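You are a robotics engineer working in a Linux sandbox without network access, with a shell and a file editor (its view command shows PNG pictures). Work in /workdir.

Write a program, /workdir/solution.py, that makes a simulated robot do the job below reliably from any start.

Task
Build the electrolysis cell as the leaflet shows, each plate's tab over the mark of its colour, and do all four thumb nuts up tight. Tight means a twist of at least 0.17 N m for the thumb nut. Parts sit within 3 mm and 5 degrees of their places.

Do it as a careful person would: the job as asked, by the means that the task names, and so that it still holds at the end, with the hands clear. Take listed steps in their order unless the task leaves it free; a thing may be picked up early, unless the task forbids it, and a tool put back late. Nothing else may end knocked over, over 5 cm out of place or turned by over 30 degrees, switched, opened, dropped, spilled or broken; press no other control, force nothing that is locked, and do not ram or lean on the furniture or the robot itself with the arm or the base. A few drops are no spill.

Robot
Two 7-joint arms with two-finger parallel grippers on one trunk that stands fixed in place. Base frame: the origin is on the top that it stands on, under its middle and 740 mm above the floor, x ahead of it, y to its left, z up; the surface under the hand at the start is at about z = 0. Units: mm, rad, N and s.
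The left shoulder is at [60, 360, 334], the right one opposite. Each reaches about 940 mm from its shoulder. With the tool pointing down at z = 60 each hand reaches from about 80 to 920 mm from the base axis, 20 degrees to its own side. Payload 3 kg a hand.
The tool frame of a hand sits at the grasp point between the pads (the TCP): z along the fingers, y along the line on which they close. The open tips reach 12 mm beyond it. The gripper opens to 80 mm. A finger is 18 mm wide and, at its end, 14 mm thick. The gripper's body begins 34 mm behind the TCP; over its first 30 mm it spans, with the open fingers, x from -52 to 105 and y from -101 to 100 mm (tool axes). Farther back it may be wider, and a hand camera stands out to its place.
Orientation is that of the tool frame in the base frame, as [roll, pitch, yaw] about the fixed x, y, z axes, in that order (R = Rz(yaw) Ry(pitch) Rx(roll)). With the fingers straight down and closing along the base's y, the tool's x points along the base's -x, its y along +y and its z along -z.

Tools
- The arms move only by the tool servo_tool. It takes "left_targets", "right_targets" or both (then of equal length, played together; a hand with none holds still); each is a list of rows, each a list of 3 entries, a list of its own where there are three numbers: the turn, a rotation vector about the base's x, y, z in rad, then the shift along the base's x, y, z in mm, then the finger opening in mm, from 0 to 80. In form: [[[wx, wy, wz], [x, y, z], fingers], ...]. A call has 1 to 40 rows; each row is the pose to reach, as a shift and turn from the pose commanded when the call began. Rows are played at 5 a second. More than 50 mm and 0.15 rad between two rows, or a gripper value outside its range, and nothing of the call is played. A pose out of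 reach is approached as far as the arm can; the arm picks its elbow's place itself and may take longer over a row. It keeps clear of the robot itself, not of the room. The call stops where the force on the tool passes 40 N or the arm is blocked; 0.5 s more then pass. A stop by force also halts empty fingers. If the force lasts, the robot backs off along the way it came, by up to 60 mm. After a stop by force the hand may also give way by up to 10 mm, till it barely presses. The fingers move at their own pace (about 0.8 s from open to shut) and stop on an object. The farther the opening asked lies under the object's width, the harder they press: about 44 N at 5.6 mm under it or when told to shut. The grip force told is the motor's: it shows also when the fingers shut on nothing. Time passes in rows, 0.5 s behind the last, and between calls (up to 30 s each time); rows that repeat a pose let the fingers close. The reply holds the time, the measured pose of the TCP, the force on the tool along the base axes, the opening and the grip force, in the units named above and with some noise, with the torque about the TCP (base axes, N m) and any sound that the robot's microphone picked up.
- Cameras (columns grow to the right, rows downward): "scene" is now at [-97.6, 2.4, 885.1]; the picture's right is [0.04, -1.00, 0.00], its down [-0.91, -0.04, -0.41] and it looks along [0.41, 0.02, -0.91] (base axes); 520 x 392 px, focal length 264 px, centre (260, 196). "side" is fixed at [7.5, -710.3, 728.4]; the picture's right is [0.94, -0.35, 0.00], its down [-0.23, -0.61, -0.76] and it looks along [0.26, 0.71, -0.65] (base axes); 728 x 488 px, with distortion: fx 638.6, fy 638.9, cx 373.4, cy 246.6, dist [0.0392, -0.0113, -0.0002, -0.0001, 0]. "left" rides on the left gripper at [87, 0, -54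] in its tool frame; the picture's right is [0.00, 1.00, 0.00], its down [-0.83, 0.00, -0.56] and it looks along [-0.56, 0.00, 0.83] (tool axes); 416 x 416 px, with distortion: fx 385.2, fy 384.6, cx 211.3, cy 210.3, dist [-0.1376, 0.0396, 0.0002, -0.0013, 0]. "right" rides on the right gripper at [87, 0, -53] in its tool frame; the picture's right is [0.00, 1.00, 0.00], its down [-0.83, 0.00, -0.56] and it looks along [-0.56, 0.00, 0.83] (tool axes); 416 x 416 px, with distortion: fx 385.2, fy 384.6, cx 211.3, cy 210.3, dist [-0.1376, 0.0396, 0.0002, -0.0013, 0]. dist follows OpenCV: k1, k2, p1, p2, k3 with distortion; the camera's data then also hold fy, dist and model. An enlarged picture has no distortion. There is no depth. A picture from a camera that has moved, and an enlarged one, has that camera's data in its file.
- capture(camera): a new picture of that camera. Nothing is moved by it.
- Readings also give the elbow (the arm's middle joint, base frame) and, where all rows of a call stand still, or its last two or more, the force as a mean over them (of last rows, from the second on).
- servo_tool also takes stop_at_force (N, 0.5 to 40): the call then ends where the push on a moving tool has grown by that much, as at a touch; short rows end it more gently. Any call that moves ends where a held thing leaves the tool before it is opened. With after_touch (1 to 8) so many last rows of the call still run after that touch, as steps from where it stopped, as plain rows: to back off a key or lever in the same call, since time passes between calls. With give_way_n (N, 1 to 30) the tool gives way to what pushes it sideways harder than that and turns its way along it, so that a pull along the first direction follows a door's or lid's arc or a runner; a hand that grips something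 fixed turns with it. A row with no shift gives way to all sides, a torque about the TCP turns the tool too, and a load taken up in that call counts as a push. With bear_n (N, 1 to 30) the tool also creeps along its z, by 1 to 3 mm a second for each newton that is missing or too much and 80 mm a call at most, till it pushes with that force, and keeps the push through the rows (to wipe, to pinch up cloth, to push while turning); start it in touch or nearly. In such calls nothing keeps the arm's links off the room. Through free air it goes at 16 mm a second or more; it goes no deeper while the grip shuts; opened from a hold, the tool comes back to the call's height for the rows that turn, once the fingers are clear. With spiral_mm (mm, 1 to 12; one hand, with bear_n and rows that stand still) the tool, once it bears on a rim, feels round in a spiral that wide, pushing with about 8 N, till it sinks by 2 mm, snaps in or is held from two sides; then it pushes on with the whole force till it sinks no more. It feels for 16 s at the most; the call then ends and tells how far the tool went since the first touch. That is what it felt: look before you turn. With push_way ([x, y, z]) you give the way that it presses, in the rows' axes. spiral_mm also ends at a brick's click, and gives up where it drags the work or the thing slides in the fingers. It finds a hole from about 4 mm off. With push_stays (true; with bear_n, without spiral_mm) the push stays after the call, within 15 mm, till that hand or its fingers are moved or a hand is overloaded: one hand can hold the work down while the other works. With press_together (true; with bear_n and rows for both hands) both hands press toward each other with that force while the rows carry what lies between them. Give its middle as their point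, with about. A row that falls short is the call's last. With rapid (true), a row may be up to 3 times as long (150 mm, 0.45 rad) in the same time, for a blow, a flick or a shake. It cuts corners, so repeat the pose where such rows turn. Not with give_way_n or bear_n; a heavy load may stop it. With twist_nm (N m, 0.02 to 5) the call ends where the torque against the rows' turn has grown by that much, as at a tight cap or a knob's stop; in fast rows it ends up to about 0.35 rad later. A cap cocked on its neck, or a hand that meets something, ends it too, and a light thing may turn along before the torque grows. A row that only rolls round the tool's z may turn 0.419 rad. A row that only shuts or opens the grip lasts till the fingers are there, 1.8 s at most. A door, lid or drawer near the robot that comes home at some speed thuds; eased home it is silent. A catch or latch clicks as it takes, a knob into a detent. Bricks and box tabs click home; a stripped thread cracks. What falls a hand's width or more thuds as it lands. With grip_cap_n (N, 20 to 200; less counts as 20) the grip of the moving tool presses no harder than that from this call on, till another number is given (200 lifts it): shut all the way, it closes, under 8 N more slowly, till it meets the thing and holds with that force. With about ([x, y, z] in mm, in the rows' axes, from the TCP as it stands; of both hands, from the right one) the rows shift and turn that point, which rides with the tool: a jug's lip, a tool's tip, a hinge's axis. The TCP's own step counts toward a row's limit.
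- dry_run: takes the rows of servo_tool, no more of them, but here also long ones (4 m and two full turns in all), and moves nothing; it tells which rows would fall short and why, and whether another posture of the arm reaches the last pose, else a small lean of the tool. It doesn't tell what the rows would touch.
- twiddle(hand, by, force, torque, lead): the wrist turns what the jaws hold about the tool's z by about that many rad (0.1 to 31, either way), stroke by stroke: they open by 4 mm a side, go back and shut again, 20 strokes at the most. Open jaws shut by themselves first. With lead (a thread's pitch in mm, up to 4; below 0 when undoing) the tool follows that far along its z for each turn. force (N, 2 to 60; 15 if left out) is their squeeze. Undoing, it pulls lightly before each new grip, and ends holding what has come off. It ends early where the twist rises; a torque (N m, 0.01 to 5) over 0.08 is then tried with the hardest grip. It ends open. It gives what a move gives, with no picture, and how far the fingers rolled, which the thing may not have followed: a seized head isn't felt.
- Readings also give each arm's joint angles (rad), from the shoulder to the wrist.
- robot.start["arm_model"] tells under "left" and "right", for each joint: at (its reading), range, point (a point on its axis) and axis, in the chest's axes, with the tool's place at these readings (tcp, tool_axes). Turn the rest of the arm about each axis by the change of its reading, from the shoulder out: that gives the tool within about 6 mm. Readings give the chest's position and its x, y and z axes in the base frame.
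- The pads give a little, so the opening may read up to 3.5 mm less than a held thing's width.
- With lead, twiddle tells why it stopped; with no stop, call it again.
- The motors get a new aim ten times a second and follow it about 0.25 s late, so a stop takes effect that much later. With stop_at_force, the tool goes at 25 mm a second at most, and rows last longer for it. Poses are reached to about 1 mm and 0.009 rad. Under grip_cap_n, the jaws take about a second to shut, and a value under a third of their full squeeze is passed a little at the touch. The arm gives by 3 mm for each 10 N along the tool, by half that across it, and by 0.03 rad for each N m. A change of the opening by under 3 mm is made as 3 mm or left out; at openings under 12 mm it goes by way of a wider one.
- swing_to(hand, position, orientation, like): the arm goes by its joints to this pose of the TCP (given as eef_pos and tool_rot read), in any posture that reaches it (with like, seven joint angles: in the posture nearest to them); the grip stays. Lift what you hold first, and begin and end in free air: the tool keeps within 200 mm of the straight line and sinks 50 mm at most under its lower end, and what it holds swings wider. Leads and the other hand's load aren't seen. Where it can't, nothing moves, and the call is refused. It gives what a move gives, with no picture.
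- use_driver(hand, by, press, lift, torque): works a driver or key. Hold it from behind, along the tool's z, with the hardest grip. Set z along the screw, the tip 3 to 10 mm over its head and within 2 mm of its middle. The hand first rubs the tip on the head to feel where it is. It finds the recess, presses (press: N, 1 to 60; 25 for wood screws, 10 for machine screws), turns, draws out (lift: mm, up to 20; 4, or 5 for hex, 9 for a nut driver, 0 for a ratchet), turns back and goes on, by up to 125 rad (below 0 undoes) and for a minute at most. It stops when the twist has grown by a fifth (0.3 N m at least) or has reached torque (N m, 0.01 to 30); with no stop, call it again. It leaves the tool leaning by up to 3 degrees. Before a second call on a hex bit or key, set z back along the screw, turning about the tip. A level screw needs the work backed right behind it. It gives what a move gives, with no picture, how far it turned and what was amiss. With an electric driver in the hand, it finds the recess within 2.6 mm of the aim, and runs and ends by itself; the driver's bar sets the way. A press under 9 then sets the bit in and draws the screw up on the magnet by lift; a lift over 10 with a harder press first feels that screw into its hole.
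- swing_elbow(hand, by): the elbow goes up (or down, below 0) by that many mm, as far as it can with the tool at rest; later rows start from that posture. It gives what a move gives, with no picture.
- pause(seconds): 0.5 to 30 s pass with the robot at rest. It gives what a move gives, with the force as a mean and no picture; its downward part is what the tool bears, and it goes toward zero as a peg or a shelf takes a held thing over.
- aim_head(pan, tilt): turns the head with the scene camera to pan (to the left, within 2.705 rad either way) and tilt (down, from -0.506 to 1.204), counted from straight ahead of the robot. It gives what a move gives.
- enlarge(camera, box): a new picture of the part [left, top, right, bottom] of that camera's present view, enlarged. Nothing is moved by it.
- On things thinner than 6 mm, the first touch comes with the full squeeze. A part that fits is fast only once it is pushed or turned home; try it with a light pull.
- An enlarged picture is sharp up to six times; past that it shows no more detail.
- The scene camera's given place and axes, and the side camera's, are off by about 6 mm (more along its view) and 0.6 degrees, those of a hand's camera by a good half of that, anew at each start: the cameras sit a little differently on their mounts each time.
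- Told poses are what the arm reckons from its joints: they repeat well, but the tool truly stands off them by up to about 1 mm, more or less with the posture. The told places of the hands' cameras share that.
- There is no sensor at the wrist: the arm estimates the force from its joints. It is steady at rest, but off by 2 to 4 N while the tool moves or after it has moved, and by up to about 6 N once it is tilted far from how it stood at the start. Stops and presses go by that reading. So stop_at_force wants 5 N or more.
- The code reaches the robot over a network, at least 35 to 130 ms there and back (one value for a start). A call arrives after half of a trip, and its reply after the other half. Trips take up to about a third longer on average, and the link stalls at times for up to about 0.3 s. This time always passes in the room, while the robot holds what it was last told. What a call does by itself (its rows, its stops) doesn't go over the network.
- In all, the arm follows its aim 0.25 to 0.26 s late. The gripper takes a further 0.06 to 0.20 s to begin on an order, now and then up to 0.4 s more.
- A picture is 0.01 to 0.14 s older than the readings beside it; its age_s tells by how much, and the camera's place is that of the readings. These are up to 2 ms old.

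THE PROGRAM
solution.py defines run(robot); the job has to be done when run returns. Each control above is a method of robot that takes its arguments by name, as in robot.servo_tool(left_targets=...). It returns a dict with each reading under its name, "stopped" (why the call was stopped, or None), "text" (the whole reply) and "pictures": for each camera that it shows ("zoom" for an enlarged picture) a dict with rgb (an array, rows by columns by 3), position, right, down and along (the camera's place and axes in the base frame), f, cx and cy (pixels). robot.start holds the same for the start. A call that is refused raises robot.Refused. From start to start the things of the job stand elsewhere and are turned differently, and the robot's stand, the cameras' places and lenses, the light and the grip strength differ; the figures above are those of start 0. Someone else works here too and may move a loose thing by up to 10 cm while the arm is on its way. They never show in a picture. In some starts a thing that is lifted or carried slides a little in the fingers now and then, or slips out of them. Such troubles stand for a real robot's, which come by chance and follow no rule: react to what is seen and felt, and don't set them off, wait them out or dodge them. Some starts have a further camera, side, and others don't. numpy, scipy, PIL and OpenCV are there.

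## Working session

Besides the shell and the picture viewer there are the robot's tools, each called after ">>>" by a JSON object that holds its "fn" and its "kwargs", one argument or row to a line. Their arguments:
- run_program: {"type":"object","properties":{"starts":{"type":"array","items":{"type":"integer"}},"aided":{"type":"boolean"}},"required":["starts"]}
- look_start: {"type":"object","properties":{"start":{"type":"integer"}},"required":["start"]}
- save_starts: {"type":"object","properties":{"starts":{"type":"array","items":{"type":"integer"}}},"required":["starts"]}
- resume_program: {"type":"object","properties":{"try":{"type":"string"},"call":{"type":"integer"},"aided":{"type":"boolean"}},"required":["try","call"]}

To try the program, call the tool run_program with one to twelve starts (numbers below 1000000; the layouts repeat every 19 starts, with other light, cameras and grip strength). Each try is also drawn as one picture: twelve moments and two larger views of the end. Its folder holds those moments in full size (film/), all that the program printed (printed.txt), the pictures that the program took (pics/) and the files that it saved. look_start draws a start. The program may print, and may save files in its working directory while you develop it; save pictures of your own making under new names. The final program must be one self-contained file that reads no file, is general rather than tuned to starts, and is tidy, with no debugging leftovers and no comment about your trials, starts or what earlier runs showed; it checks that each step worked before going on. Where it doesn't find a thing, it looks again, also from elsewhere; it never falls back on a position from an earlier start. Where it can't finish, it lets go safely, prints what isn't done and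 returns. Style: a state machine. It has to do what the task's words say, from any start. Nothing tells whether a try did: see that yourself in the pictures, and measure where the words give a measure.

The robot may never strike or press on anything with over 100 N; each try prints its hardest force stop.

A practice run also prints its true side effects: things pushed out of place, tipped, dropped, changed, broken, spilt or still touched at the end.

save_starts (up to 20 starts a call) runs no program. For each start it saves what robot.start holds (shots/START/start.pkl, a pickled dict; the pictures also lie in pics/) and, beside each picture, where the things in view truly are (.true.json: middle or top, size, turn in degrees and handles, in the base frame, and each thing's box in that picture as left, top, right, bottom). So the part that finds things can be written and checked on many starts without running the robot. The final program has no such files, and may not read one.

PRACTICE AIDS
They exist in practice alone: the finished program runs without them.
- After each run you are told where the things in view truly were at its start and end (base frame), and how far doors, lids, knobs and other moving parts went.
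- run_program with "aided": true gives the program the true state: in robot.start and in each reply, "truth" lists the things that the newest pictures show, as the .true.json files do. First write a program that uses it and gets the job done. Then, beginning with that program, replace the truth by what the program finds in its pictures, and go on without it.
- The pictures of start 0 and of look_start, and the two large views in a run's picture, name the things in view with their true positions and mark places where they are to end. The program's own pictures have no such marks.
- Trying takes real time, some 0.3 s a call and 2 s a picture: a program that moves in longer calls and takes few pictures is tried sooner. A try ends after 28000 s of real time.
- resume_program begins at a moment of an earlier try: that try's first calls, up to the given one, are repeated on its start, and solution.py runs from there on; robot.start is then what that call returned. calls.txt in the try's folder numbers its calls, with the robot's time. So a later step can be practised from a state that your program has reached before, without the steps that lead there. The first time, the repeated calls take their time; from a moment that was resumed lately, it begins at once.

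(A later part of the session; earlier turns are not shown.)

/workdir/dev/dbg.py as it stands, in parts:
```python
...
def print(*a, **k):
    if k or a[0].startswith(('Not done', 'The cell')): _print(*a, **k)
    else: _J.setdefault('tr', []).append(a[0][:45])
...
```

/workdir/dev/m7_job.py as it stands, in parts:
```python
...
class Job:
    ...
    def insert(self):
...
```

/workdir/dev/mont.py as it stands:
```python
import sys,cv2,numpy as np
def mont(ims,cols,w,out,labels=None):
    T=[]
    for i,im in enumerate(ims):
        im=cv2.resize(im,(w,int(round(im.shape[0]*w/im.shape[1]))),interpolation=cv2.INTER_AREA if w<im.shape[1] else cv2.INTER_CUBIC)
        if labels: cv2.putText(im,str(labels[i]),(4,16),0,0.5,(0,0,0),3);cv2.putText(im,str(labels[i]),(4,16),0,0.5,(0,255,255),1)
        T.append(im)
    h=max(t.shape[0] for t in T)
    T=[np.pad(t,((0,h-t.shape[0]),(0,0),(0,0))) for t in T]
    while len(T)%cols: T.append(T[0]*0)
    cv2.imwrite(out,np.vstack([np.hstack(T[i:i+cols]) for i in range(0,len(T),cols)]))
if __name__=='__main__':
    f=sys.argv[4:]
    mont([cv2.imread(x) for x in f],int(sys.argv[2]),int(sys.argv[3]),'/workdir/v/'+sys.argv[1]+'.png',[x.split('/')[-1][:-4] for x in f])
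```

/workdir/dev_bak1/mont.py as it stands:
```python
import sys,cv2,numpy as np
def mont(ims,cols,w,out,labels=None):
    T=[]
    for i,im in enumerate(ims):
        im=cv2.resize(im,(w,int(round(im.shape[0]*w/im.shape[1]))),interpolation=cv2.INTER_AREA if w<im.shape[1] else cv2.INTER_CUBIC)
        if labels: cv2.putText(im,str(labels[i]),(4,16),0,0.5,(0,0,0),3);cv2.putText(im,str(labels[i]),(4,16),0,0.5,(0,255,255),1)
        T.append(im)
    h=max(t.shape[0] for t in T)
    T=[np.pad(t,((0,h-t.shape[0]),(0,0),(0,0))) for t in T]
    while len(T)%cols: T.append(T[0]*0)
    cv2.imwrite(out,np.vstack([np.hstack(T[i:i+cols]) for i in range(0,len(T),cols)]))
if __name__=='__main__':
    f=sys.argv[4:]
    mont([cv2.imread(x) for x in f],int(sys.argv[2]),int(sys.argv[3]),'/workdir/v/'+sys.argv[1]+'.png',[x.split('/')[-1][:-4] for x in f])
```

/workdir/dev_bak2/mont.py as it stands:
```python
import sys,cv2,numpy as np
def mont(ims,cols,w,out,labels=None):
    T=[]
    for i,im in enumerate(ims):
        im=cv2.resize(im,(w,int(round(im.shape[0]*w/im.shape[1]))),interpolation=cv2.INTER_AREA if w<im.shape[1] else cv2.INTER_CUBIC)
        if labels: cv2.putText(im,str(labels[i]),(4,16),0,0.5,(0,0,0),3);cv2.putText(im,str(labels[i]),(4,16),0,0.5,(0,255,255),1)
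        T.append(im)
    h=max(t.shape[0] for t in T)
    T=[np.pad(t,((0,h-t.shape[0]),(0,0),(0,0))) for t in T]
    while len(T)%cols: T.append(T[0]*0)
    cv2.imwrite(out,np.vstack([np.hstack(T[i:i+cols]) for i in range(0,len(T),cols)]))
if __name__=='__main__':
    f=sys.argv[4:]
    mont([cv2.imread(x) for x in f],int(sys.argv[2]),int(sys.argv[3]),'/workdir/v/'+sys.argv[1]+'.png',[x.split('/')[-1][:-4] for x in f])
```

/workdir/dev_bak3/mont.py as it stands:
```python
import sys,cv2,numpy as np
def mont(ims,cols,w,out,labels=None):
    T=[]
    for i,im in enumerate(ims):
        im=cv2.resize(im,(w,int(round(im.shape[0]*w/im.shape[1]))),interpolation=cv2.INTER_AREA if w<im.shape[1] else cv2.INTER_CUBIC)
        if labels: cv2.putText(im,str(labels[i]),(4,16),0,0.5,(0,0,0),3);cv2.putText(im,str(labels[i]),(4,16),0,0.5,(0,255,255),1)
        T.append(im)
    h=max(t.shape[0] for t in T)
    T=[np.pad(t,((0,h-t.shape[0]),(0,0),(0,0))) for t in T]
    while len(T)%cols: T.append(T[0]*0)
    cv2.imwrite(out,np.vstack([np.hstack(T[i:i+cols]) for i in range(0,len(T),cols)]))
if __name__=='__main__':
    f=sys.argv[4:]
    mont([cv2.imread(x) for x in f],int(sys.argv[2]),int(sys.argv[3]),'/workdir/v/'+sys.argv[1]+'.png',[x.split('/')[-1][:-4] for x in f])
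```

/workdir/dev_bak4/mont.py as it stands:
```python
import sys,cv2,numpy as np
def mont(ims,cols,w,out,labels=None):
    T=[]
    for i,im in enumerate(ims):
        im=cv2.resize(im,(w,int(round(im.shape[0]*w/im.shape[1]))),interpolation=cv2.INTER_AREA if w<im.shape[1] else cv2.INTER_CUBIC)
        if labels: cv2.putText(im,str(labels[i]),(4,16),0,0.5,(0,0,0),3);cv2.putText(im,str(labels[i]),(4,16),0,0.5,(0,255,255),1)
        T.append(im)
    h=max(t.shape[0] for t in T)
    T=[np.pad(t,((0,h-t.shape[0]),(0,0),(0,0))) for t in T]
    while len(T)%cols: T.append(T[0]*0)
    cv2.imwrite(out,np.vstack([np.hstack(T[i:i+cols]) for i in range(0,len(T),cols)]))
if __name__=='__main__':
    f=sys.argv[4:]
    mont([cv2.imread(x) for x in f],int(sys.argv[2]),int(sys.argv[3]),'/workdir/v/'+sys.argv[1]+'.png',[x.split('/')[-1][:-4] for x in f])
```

View /workdir/v/a.png

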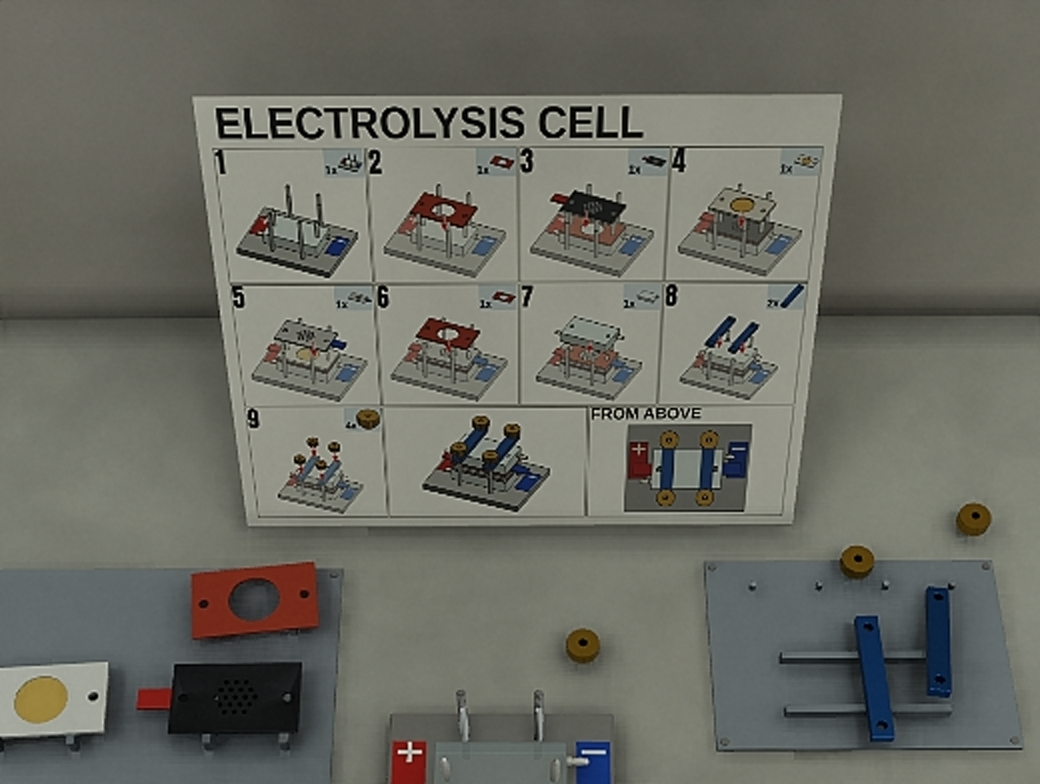

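```bash
cd /workdir; python3 - <<'E'
import cv2,glob,re,sys
sys.path.insert(0,'dev')
from mont import mont
seen={}
for d in sorted(glob.glob('runs/0[23]*_start*')):
    s=int(d.split('start')[1]); f=sorted(glob.glob(d+'/pics/*zoom*.png'))
    if len(f)>=6: seen[s%19]=f[4]
ks=sorted(seen); print(ks)
mont([cv2.imread(seen[k])[20:300,40:480] for k in ks],4,400,'/workdir/v/a.png',[str(k) for k in ks])
E
```

```text
[0, 1, 2, 3, 4, 5, 6, 7, 8, 9, 10, 11, 12, 13, 14, 15, 16, 17, 18]
```

View /workdir/v/a.png

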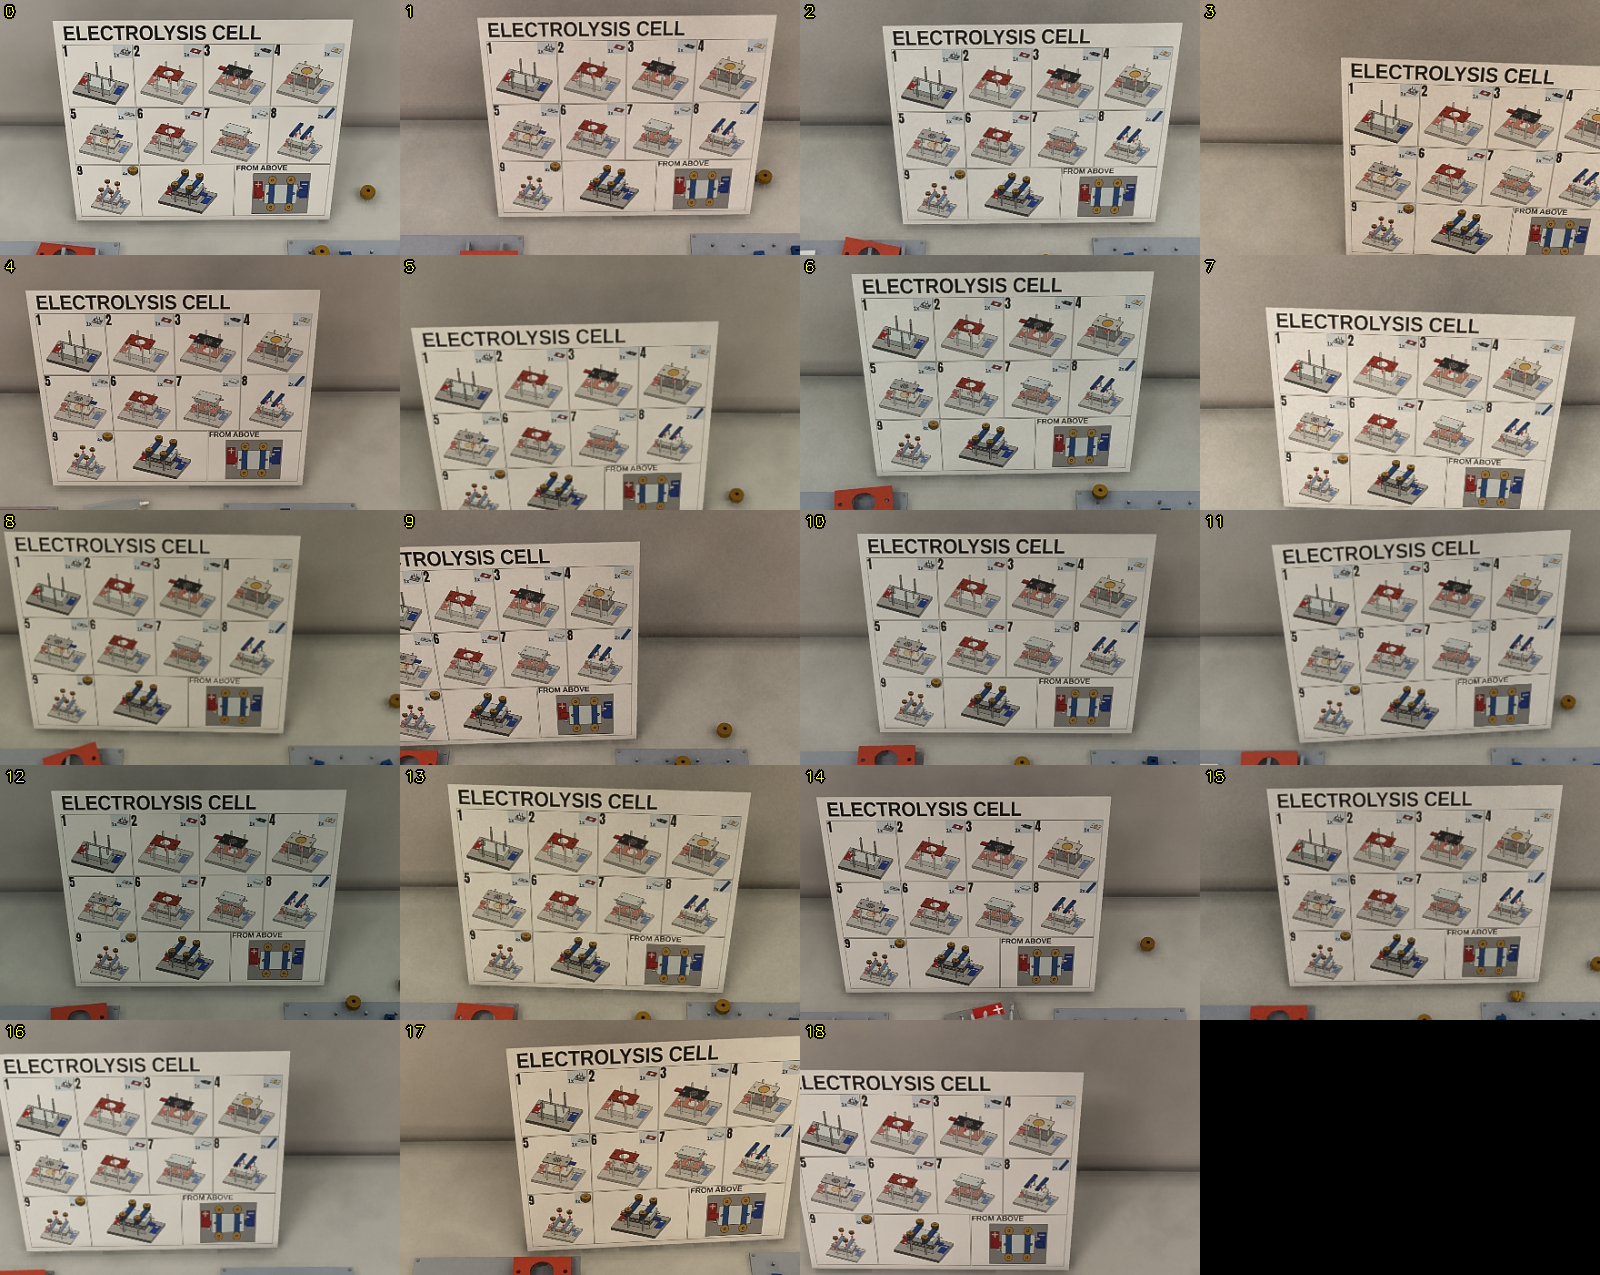

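```bash
cd /workdir/dev; wc -l m*.py; cat build.sh; cat m7_job.py
```

```text
    91 m0_head.py
   282 m1_body.py
   146 m2_arms.py
   309 m3_shapes.py
   374 m4_sight.py
   350 m5_plan.py
   262 m6_world.py
   556 m7_job.py
    27 mk_nuts.py
    14 mont.py
  2411 total
#!/bin/bash
cd /workdir/dev; cat m0_head.py m1_body.py m2_arms.py m3_shapes.py m4_sight.py m5_plan.py m6_world.py m7_job.py "$@" > ../solution.py; python3 -m pyflakes ../solution.py 2>/dev/null; python3 -m py_compile ../solution.py && wc -l ../solution.py


# ---------------------------------------------------------------- the job

TOUCH, BUMP, PUSH = 5.0, 8.0, 12.0      # forces that end a move
NUT_WIDTH, NUT_OPENING = 24.0, 33.0
NUT_TRAVEL = 5.5        # from where a nut rests on its thread to its seat; a turn takes it 1 mm down
NUT_LOOSE = 0.2         # how far above its seat a nut is run down before any is tightened
LIGHT_GRIP, HARD_GRIP = 20, 200
LEVERED = 0.85          # how far a nut's knurls part the jaws as these slip on it
FEELING_TURN = 0.13     # the turn between two readings of the jaws
SLIP_TURN = 1.3         # the jaws slip on a tight nut within this turn
TURNS_AT_TIGHTENING = 36
TROUBLES_PER_STEP = 14


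class State(Enum):
    CLEAR_VIEW = auto()
    FIND_CELL = auto()
    CALIBRATE = auto()
    INSPECT = auto()
    SURVEY = auto()
    SEARCH = auto()
    CHOOSE = auto()
    APPROACH = auto()
    DRAG = auto()
    GRIP = auto()
    CARRY = auto()
    SET_DOWN = auto()
    ALIGN = auto()
    INSERT = auto()
    THREAD = auto()
    REVISIT = auto()
    CHECK = auto()
    RUN_DOWN = auto()
    TIGHTEN = auto()
    RECOVER = auto()
    GIVE_UP = auto()
    FINISH = auto()
    DONE = auto()


class Job:
    """The state machine: each state is the method of its name, which returns the next state."""

    def __init__(self, robot):
        self.room = Room()
        self.arms = Arms(robot, self.room)
        self.eyes, self.world = Eyes(self.arms), World(self.room)
        self.planner = Planner(self.room, self.arms.joints)
        self.todo, self.skipped = assembly(), []
        self.uncalibrated, self.uninspected = list(HANDS), list(self.world.trays)
        self.pans = itertools.cycle((0.0, 0.25, -0.25))
        self.overview = None
        self.cell_lost = True
        self.troubles = 0
        self.part = None        # the part that is being worked on
        self.reach = None       # the plan that a hand is following
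        self.held = None        # the part's pose in that hand, while it is held
        self.placed = False     # whether the part was left on the cell and is yet to be checked
        self.nuts = []          # the nuts that are on, in the crosswise order of their rods
        self.tightenings = 0
        self.tight_nuts = 0     # how many nuts in a row were found tight

    @property
    def step(self):
        return self.todo[0]

    @property
    def hand(self):
        return self.reach.hand

    def run(self):
        state = State.CLEAR_VIEW
        while state is not State.DONE and self.troubles < TROUBLES_PER_STEP + 4:
            try:
                state = getattr(self, state.name.lower())()
            except Trouble as trouble:
                print(f"{state.name}: {trouble}")
                self.troubles += 1
                self.cell_lost |= isinstance(trouble, CellLost)
                self.room.caution = min(12, self.room.caution + 3 * isinstance(trouble, HeldBack))
                state = State.RECOVER
        undone = [f"a {step.shape.name} is not on" for step in self.skipped + self.todo]
        if self.tight_nuts < len(RODS):
            undone.append("not all thumb nuts are tight")
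        print("Not done: " + "; ".join(undone) if undone else "The cell is built and its four nuts are tight.")

    def onward(self):
        """The state that takes the job up from where it stands."""
        if self.troubles >= TROUBLES_PER_STEP:
            return State.GIVE_UP
        if self.cell_lost:
            return State.FIND_CELL
        if self.uncalibrated:
            return State.CALIBRATE
        if self.uninspected:
            return State.INSPECT
        if self.holding():
            return State.CARRY
        if self.placed:
            return State.REVISIT
        if self.todo:
            return State.CHOOSE
        if any(self.height_of(nut) > NUT_LOOSE + 0.1 for nut in self.nuts):
            return State.RUN_DOWN
        unfinished = self.tight_nuts < len(self.nuts) and self.tightenings < TURNS_AT_TIGHTENING
        return State.TIGHTEN if unfinished else State.FINISH

    # -- finding things

    def clear_view(self):
        """Draws both hands back and up from where they start."""
        for hand in HANDS:
            self.arms.slide(hand, moved(self.arms.tool(hand), (-100, 0, 120)))
        return self.onward()

    def find_cell(self):
        self.overview = self.eyes.overview(next(self.pans))
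        self.world.find_cell(self.overview)
        self.cell_lost = False
        return self.onward()

    def calibrate(self):
        """Fits each hand camera's mount, and the head camera's, to the cell's base."""
        hand, rough = self.uncalibrated[0], self.room.cell
        views = []
        for q in self.planner.circuit(hand, CALIBRATION_VIEWS):
            self.arms.engage(hand, q)
            views.append(self.eyes.look(hand))
        T, _ = locate(CELL, views, rough, 24, 0.12)
        for reach in (8, 3):
            T, score = fit(CELL, flat(*T[:2, 3], 0, yaw_of(T)), views, LEVEL, reach, calibrate=True)
        if score < 0.5:
            views[0].camera.mount = np.eye(4)
            raise CellLost(f"the {hand} camera does not show the cell where the head's camera did")
        self.room.cell = flat(*T[:2, 3], 0, yaw_of(T))
        shift = (self.room.cell - rough)[:3, 3]
        if np.linalg.norm(shift) < 25:
            self.overview.camera.mount = inverse(self.overview.told) @ moved(self.overview.pose, shift)
            self.world.leaflet.pose = self.room.leaflet = moved(self.room.leaflet, shift)
        self.uncalibrated.pop(0)
        if not self.uncalibrated:
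            self.world.survey(self.overview)
        return self.onward()

    def survey(self):
        """Looks over the table from the head; should that not do, the hands will search all of it."""
        self.troubles += 2
        self.world.survey(self.eyes.overview(next(self.pans)))
        if not any(part.shape is self.step.shape for part in self.world.known()):
            places = sorted(table_places(10, 170), key=lambda place: math.dist(place, self.room.cell[:3, 3]))
            self.world.unknown(self.step.shape)[0].leads = places
        return self.onward()

    def look_out(self, point, distance):
        """Brings a hand to where its camera shows the point, from another side than before."""
        self.reach = self.planner.lookout(point, distance)
        if self.reach:
            self.arms.engage(self.hand, self.reach.high)
        return self.reach is not None

    def inspect(self):
        """Looks at a whole tray with a hand's camera: from close by, its ridges are too much alike."""
        tray = self.uninspected.pop(0)
        if tray.pose is not None and self.look_out(tray.place, 3 * tray.shape.half[1]):
            self.world.refit_fixture(tray, self.eyes.look(self.hand))
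        return self.onward()

    def search(self):
        """Looks with a hand's camera at the next place where the missing part may lie."""
        point = self.part.leads.pop(0)
        if self.look_out(point, 240):
            self.world.hunt(self.part, self.eyes.look(self.hand), point)
        return self.onward()

    def sight_part(self):
        if not self.world.sight_around(self.part, self.eyes.look(self.hand)):
            self.world.forget(self.part)
            raise Trouble(f"the {self.part.shape.name} is not where it was")

    # -- taking a part

    def plan_taking(self, part, like=None):
        """A grip on the part or, if there is none that works, a way to drag it to where there is."""
        situation = (self.step, part.pose, self.world.boxes(part), self.world.cell_clutter(), like)
        grip = self.planner.picking(*situation)
        if grip and (part.missed_grips < 2 or self.world.on_cell(part.pose)):
            return grip
        return self.planner.dragging(*situation) or grip

    def choose(self):
        """Picks the part for the next step; a part that has gone missing is searched for first."""
        self.part = next((part for part in self.world.unknown(self.step.shape) if part.leads), None)
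        if self.part:
            return State.SEARCH
        plans = [(self.plan_taking(part), part) for part in self.world.known() if part.shape is self.step.shape]
        if not plans:
            return State.SURVEY
        self.reach, self.part = min(plans, key=lambda plan: plan[0].cost if plan[0] else math.inf)
        if self.reach is None:
            self.world.forget(self.part)
            raise Trouble(f"there is no way to take the {self.part.shape.name} as it seems to lie")
        return State.APPROACH

    def approach(self):
        """Looks from above and again from close by, until the plan holds."""
        for _ in range(5):
            self.arms.engage(self.hand, self.reach.high)
            self.sight_part()
            earlier, self.reach = self.reach, self.plan_taking(self.part, self.reach)
            if self.reach is None:
                return State.CHOOSE
            if not self.reach.alike(earlier):
                continue
            self.arms.fingers(self.hand, self.reach.opening)
            self.arms.move(self.hand, self.reach.back(LOW_LOOK), step=25, stop_at_force=PUSH)
            self.sight_part()
            earlier, self.reach = self.reach, self.plan_taking(self.part, self.reach)
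            if self.reach and self.reach.alike(earlier):
                return State.GRIP if self.reach.shift is None else State.DRAG
            self.arms.retreat(earlier, 5)
            if self.reach is None:
                return State.CHOOSE
        raise Trouble(f"no plan for taking the {self.part.shape.name} holds")

    def lower_fingers(self):
        """Brings the fingers to where the plan wants them; a floor or a top under them is felt for."""
        arms, hand, plan = self.arms, self.hand, self.reach
        if abs(arms.opening[hand] - plan.opening) > 2:
            arms.fingers(hand, plan.opening)
        arms.move(hand, plan.back(LOW_LOOK - 10))
        arms.move(hand, plan.back(16), step=10, stop_at_force=BUMP)
        arms.settle(hand, plan.back(16), 0.6)
        feeling = plan.on_floor or plan.shift is not None
        if arms.slide(hand, plan.back(-3 if feeling else 0), step=2 if feeling else 4, stop_at_force=TOUCH):
            if (plan.tool - arms.tool(hand))[:3, 3] @ plan.way > (1.8 if plan.on_floor else 4):
                raise Trouble(f"the fingers met something on their way to the {self.part.shape.name}")
            if plan.shift is None:
                arms.move(hand, moved(arms.tool(hand), -TIP_GAP * plan.way))

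    def drag(self):
        """Presses on a part with shut fingers and drags it."""
        arms, hand, part = self.arms, self.hand, self.part
        self.troubles += 1
        self.lower_fingers()
        start = arms.aim[hand]
        arms.slide(hand, moved(start, self.reach.shift), step=3, bear_n=TOUCH)
        part.pose, part.missed_grips = moved(part.pose, (arms.tool(hand) - start)[:3, 3]), 0
        arms.move(hand, moved(arms.tool(hand), (0, 0, LOW_LOOK)), step=12)
        arms.rise(hand)
        self.sight_part()
        return self.onward()

    def grip(self):
        arms, hand, part = self.arms, self.hand, self.part
        part.missed_grips += 1
        self.lower_fingers()
        arms.fingers(hand, 0, grip_cap_n=part.shape.squeeze)
        self.held = inverse(arms.tool(hand)) @ part.pose
        self.held[1, 3] = (inverse(self.reach.tool) @ part.pose)[1, 3]      # the jaws centre what they hold
        self.check_width()
        if self.fast_on_cell():
            self.troubles += 1
            return self.leave_on_cell()
        arms.move(hand, moved(arms.aim[hand], -15 * self.reach.way), step=5)
        arms.retreat(self.reach, LOW_LOOK - 15)
        self.check_width()
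        part.missed_grips = 0
        return State.CARRY

    def holding(self):
        return self.held is not None and -7 < self.arms.width(self.hand) - self.reach.width < 5

    def check_width(self):
        if not self.holding():
            raise Trouble(f"the fingers do not hold the {self.part.shape.name}")

    def held_pose(self):
        return self.arms.tool(self.hand) @ self.held

    def let_go(self, T):
        self.part.pose, self.held, self.room.load = T, None, np.zeros((0, 3))
        self.arms.fingers(self.hand, self.reach.width + RELEASE)

    # -- putting it on

    def sight_held(self, view):
        """Measures the part's pose in the fingers; tells whether the view shows it there."""
        self.check_width()
        shape, tool = self.part.shape, self.arms.tool(self.hand)
        T, score = (nut_in_fingers(view, tool, self.held) if shape is NUT else
                    part_in_fingers(off_the_table(shape), view, tool, self.held))
        between_pads = min(off_slab(carry(tool, (0, 0, 6)), b.pose, b.half) for b in shape.bulk(T)) < 8
        seen = between_pads and score >= (0.2 if shape is NUT else 0.25)
        if seen:
            self.held = inverse(tool) @ T
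        self.room.load = corners_of(shape.bulk(self.held))
        return seen

    def plan_placing(self, like=None):
        return self.planner.placing(self.step, self.hand, self.held, self.reach.width, self.world.cell_clutter(), like)

    def carry(self):
        self.sight_held(self.eyes.look(self.hand))
        placing = self.plan_placing()
        if placing is None:
            return State.SET_DOWN
        self.reach = placing
        self.arms.engage(self.hand, placing.high)
        return State.ALIGN

    def lay_down(self):
        arms, hand = self.arms, self.hand
        arms.rise(hand)
        self.reach, lying = self.planner.setting_down(self.step, hand, self.held, self.reach.width,
                                                      self.world.boxes(self.part), self.world.cell_clutter())
        arms.engage(hand, self.reach.high)
        arms.move(hand, self.reach.back(LOW_LOOK), step=25)
        arms.move(hand, self.reach.back(12), step=10, stop_at_force=BUMP)
        arms.slide(hand, self.reach.back(-3), step=3, stop_at_force=TOUCH)
        self.let_go(lying)
        arms.retreat(self.reach, LOW_LOOK)

    def set_down(self):
        """Lays the part on a free spot, to take it anew."""
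        self.troubles += 1
        self.lay_down()
        self.sight_part()
        return self.onward()

    def height_over_seat(self):
        return self.held_pose()[2, 3] - self.step.seats[0][2, 3]

    def over_guides(self, gap):
        """The tool's pose with the part that far above the tops of its pins or rods."""
        lowest = corners_of(self.part.shape.bulk(self.reach.tool @ self.held))[:, 2].min()
        return self.reach.back(self.step.guide_top + gap - lowest)

    def nearest_seat(self, T):
        return min(self.step.seats, key=lambda seat: apart(self.room.cell @ seat, T)[1])

    def over_seat(self, T, tolerance):
        return math.dist(T[:2, 3], (self.room.cell @ self.step.seats[0])[:2, 3]) < tolerance

    def align(self):
        """Sees the part and the cell in one picture, and brings the one over the other."""
        arms, hand = self.arms, self.hand
        for _ in range(6):
            view = self.eyes.look(hand)
            seen = self.sight_held(view)
            self.world.sight_cell(view, self.part.shape.bulk(self.held_pose()))
            earlier, placing = self.reach, self.plan_placing(self.reach)
            if placing is None or not placing.alike(earlier):
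                arms.retreat(earlier, 5)
                self.planner.failed.append(earlier)
                self.troubles += 1
                return self.onward()
            self.reach = placing
            hover = self.over_guides(7 if seen else 20)
            distance, angle = apart(arms.tool(hand), hover)
            if distance < 2.5 and angle < 0.03:
                return State.SET_DOWN if not seen else State.THREAD if self.part.shape is NUT else State.INSERT
            if distance > 30:
                arms.slide(hand, moved(hover, (0, 0, 25)), step=25)
            arms.move(hand, hover, step=10, stop_at_force=BUMP)
        raise Trouble(f"the {self.part.shape.name} does not line up with the cell")

    def fast_on_cell(self):
        """Whether the held part is on its pins or rods and withstands a light pull."""
        T = self.held_pose()
        if not self.over_seat(T, 8) or T[2, 3] > self.step.guide_top + self.part.shape.half[2] + 6:
            return False
        pulled = moved(self.arms.aim[self.hand], (0, 0, 8))
        return self.arms.slide(self.hand, pulled, step=0.7, stop_at_force=PUSH - 1) is not None

    def finish_step(self, T):
        """Counts the part as built in, at the pose T in the cell's frame."""
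        self.world.loose.remove(self.part)
        self.world.built.append(Thing(self.todo.pop(0).shape, T))
        self.nuts = [thing for thing in self.world.built if thing.shape is NUT]
        self.part, self.placed, self.troubles = None, False, 0
        self.planner.failed, self.room.caution = [], 0.0

    def leave_on_cell(self, turned=0.0):
        """Lets go of the part. A nut is only left once its thread holds it; other parts are looked at next."""
        seat = self.nearest_seat(self.held_pose())
        self.placed = True
        self.let_go(self.room.cell @ seat)
        if self.part.shape is NUT:
            self.finish_step(moved(seat, (0, 0, NUT_TRAVEL - turned / math.tau)))
        self.arms.retreat(self.reach, HOVER)
        return State.CHECK if self.placed else self.onward()

    def insert(self):
        arms, hand, step = self.arms, self.hand, self.step
        arms.settle(hand, self.over_guides(3), 0.35)
        to_the_seat = (self.reach.tool @ self.held)[2, 3] - step.seats[0][2, 3] < 1
        arms.slide(hand, self.reach.back(-1.5 if to_the_seat else 0), step=3, stop_at_force=PUSH)
        snagged = arms.tool(hand)[2, 3] > self.reach.tool[2, 3] + 3
        if snagged or self.height_over_seat() > step.highest + 1:
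            arms.play(hand, arms.still(hand, 2), bear_n=PUSH, spiral_mm=4, push_way=[0, 0, -1])
        if self.height_over_seat() > step.highest + 1:
            raise Trouble(f"the {step.shape.name} does not go on")
        return self.leave_on_cell()

    def stroke_length(self):
        return float(np.clip(self.room.roll_range(self.hand, self.arms.joints(self.hand))[1], 1.0, STROKE))

    def thread(self):
        """Lowers the nut on to its rod, gives it a first turn and tries whether the thread has taken it."""
        arms, hand = self.arms, self.hand
        arms.settle(hand, self.over_guides(2), 0.3)
        arms.slide(hand, self.reach.back(NUT_TRAVEL - 2), step=1.5, stop_at_force=TOUCH)
        if self.height_over_seat() > NUT_TRAVEL + 1.5:
            arms.play(hand, arms.still(hand, 2), bear_n=BUMP, spiral_mm=3, push_way=[0, 0, -1])
        angle, axis = self.stroke_length(), (self.held_pose() - arms.tool(hand))[:3, 3]
        arms.roll(hand, angle, step=0.14, bear_n=TOUCH, about=axis.tolist())
        if not self.fast_on_cell():
            raise Trouble("the thread has not taken the thumb nut")
        return self.leave_on_cell(angle)

    def revisit(self):
        if not self.look_out((self.room.cell @ self.step.seats[0])[:3, 3], 170):
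            raise Trouble("no hand can look at the cell")
        return State.CHECK

    def check(self):
        """Sees whether the part lies on its seat; if it is not there or hangs higher, it is taken anew."""
        view, part = self.eyes.look(self.hand), self.part
        seat = self.nearest_seat(part.pose)
        self.world.sight_cell(view, part.shape.bulk(part.pose))
        T, self.placed = self.world.sight_on_guides(part.shape, seat, view), False
        if T is None:
            self.world.forget(part)
            raise Trouble(f"the {part.shape.name} is not on the cell")
        part.pose = T
        if part.shape is NUT or T[2, 3] > seat[2, 3] + 2.5 or tilt_of(T) > 0.085:
            raise Trouble(f"the {part.shape.name} does not lie on its seat")
        self.finish_step(seat)
        return self.onward()

    # -- turning the nuts

    @staticmethod
    def height_of(nut):
        return nut.place[2] - NUT_SEAT

    def around(self, nut):
        """The tool's pose with the fingers around a nut that is on its rod."""
        return flat(*carry(self.room.cell, nut.place), yaw_of(self.reach.tool)) @ inverse(NUT_HELD)

    def reach_nut(self, nut):
        arms = self.arms
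        self.reach = self.planner.turning(nut.place)
        if self.reach is None:
            raise Trouble("no hand can turn the thumb nut")
        arms.engage(self.hand, self.reach.high)
        if abs(arms.opening[self.hand] - NUT_OPENING) > 2:
            arms.fingers(self.hand, NUT_OPENING)
        arms.move(self.hand, self.reach.back(HOVER + 10), step=25)
        self.world.sight_cell(self.eyes.look(self.hand))
        arms.settle(self.hand, moved(self.around(nut), (0, 0, HOVER - 5)), 1.0)
        arms.move(self.hand, self.around(nut), step=5, stop_at_force=BUMP)

    def stroke(self, nut, angle, squeeze, steps=1):
        """Turns the nut on by a stroke of the wrist; tells the angle turned and whether the nut stood fast.

        A nut that stands fast levers the jaws apart with its knurls, and the stroke ends there.
        """
        arms, hand = self.arms, self.hand
        arms.settle(hand, self.around(nut), 0.4)
        arms.fingers(hand, 0, grip_cap_n=squeeze)
        narrowest, turned, fast = arms.width(hand), 0.0, False
        if abs(narrowest - NUT_WIDTH) > 4:
            raise Trouble("the fingers do not find the thumb nut on its rod")
        for _ in range(steps):
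            arms.roll(hand, angle / steps, sink=angle / steps / math.tau)
            narrowest, turned = min(narrowest, arms.width(hand)), turned + angle / steps
            fast = arms.width(hand) > narrowest + LEVERED
            if fast:
                break
        nut.pose[2, 3] = max(NUT_SEAT - 0.5, nut.pose[2, 3] - turned / math.tau)
        arms.fingers(hand, NUT_OPENING)
        arms.roll(hand, -turned)
        return turned, fast

    def run_down(self):
        """Turns the highest nut down until it is just short of its bar."""
        nut = max(self.nuts, key=self.height_of)
        self.reach_nut(nut)
        longest = self.stroke_length()
        while self.height_of(nut) > NUT_LOOSE + 0.1:
            self.stroke(nut, min(longest, math.tau * (self.height_of(nut) - NUT_LOOSE)), LIGHT_GRIP)
        self.arms.retreat(self.reach, HOVER)
        return self.onward()

    def tighten(self):
        """Tightens the nuts crosswise and by degrees, going round until none yields to the hardest grip.

        That grip holds a twist of over 0.2 N m before it slips.
        """
        nut = self.nuts[self.tightenings % len(self.nuts)]
        self.reach_nut(nut)
        longest, turned, fast = self.stroke_length(), 0.0, False
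        while turned < STROKE / 2 + 0.5 and not fast:
            angle, fast = self.stroke(nut, longest, HARD_GRIP, math.ceil(longest / FEELING_TURN))
            turned += angle
        self.tight_nuts = self.tight_nuts + 1 if fast and turned < SLIP_TURN else 0
        self.tightenings, self.troubles = self.tightenings + 1, 0
        self.arms.retreat(self.reach, HOVER)
        return self.onward()

    # -- when something goes wrong

    def recover(self):
        """Accounts for a part that has left the fingers or is fast on the cell, and lifts the hands clear."""
        arms = self.arms
        if self.reach:
            self.planner.failed.append(self.reach)
        if self.holding():
            if self.fast_on_cell():
                return self.leave_on_cell()
        elif self.held is not None:
            self.let_go(self.held_pose())
            self.placed = self.over_seat(self.part.pose, 15)
            if not self.placed:
                self.world.forget(self.part)
        for hand in HANDS:
            if arms.squeezing(hand) and not self.holding():
                arms.fingers(hand, arms.width(hand) + RELEASE)
            arms.rise(hand)
        return self.onward()

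    def give_up(self):
        """Puts down what is held and leaves the step undone, and with it those that build on it."""
        if self.holding():
            try:
                self.lay_down()
            except Trouble:
                tool = self.arms.tool(self.hand)
                self.arms.slide(self.hand, moved(tool, tool[2, 3] * DOWNWARD), step=10, stop_at_force=TOUCH)
                self.let_go(None)
        if not self.todo or self.step.shape is not NUT:
            return State.FINISH
        self.skipped.append(self.todo.pop(0))
        self.held, self.placed, self.troubles = None, False, 0
        return State.RECOVER

    def finish(self):
        self.arms.park()
        return State.DONE


def run(robot):
    Job(robot).run()
```

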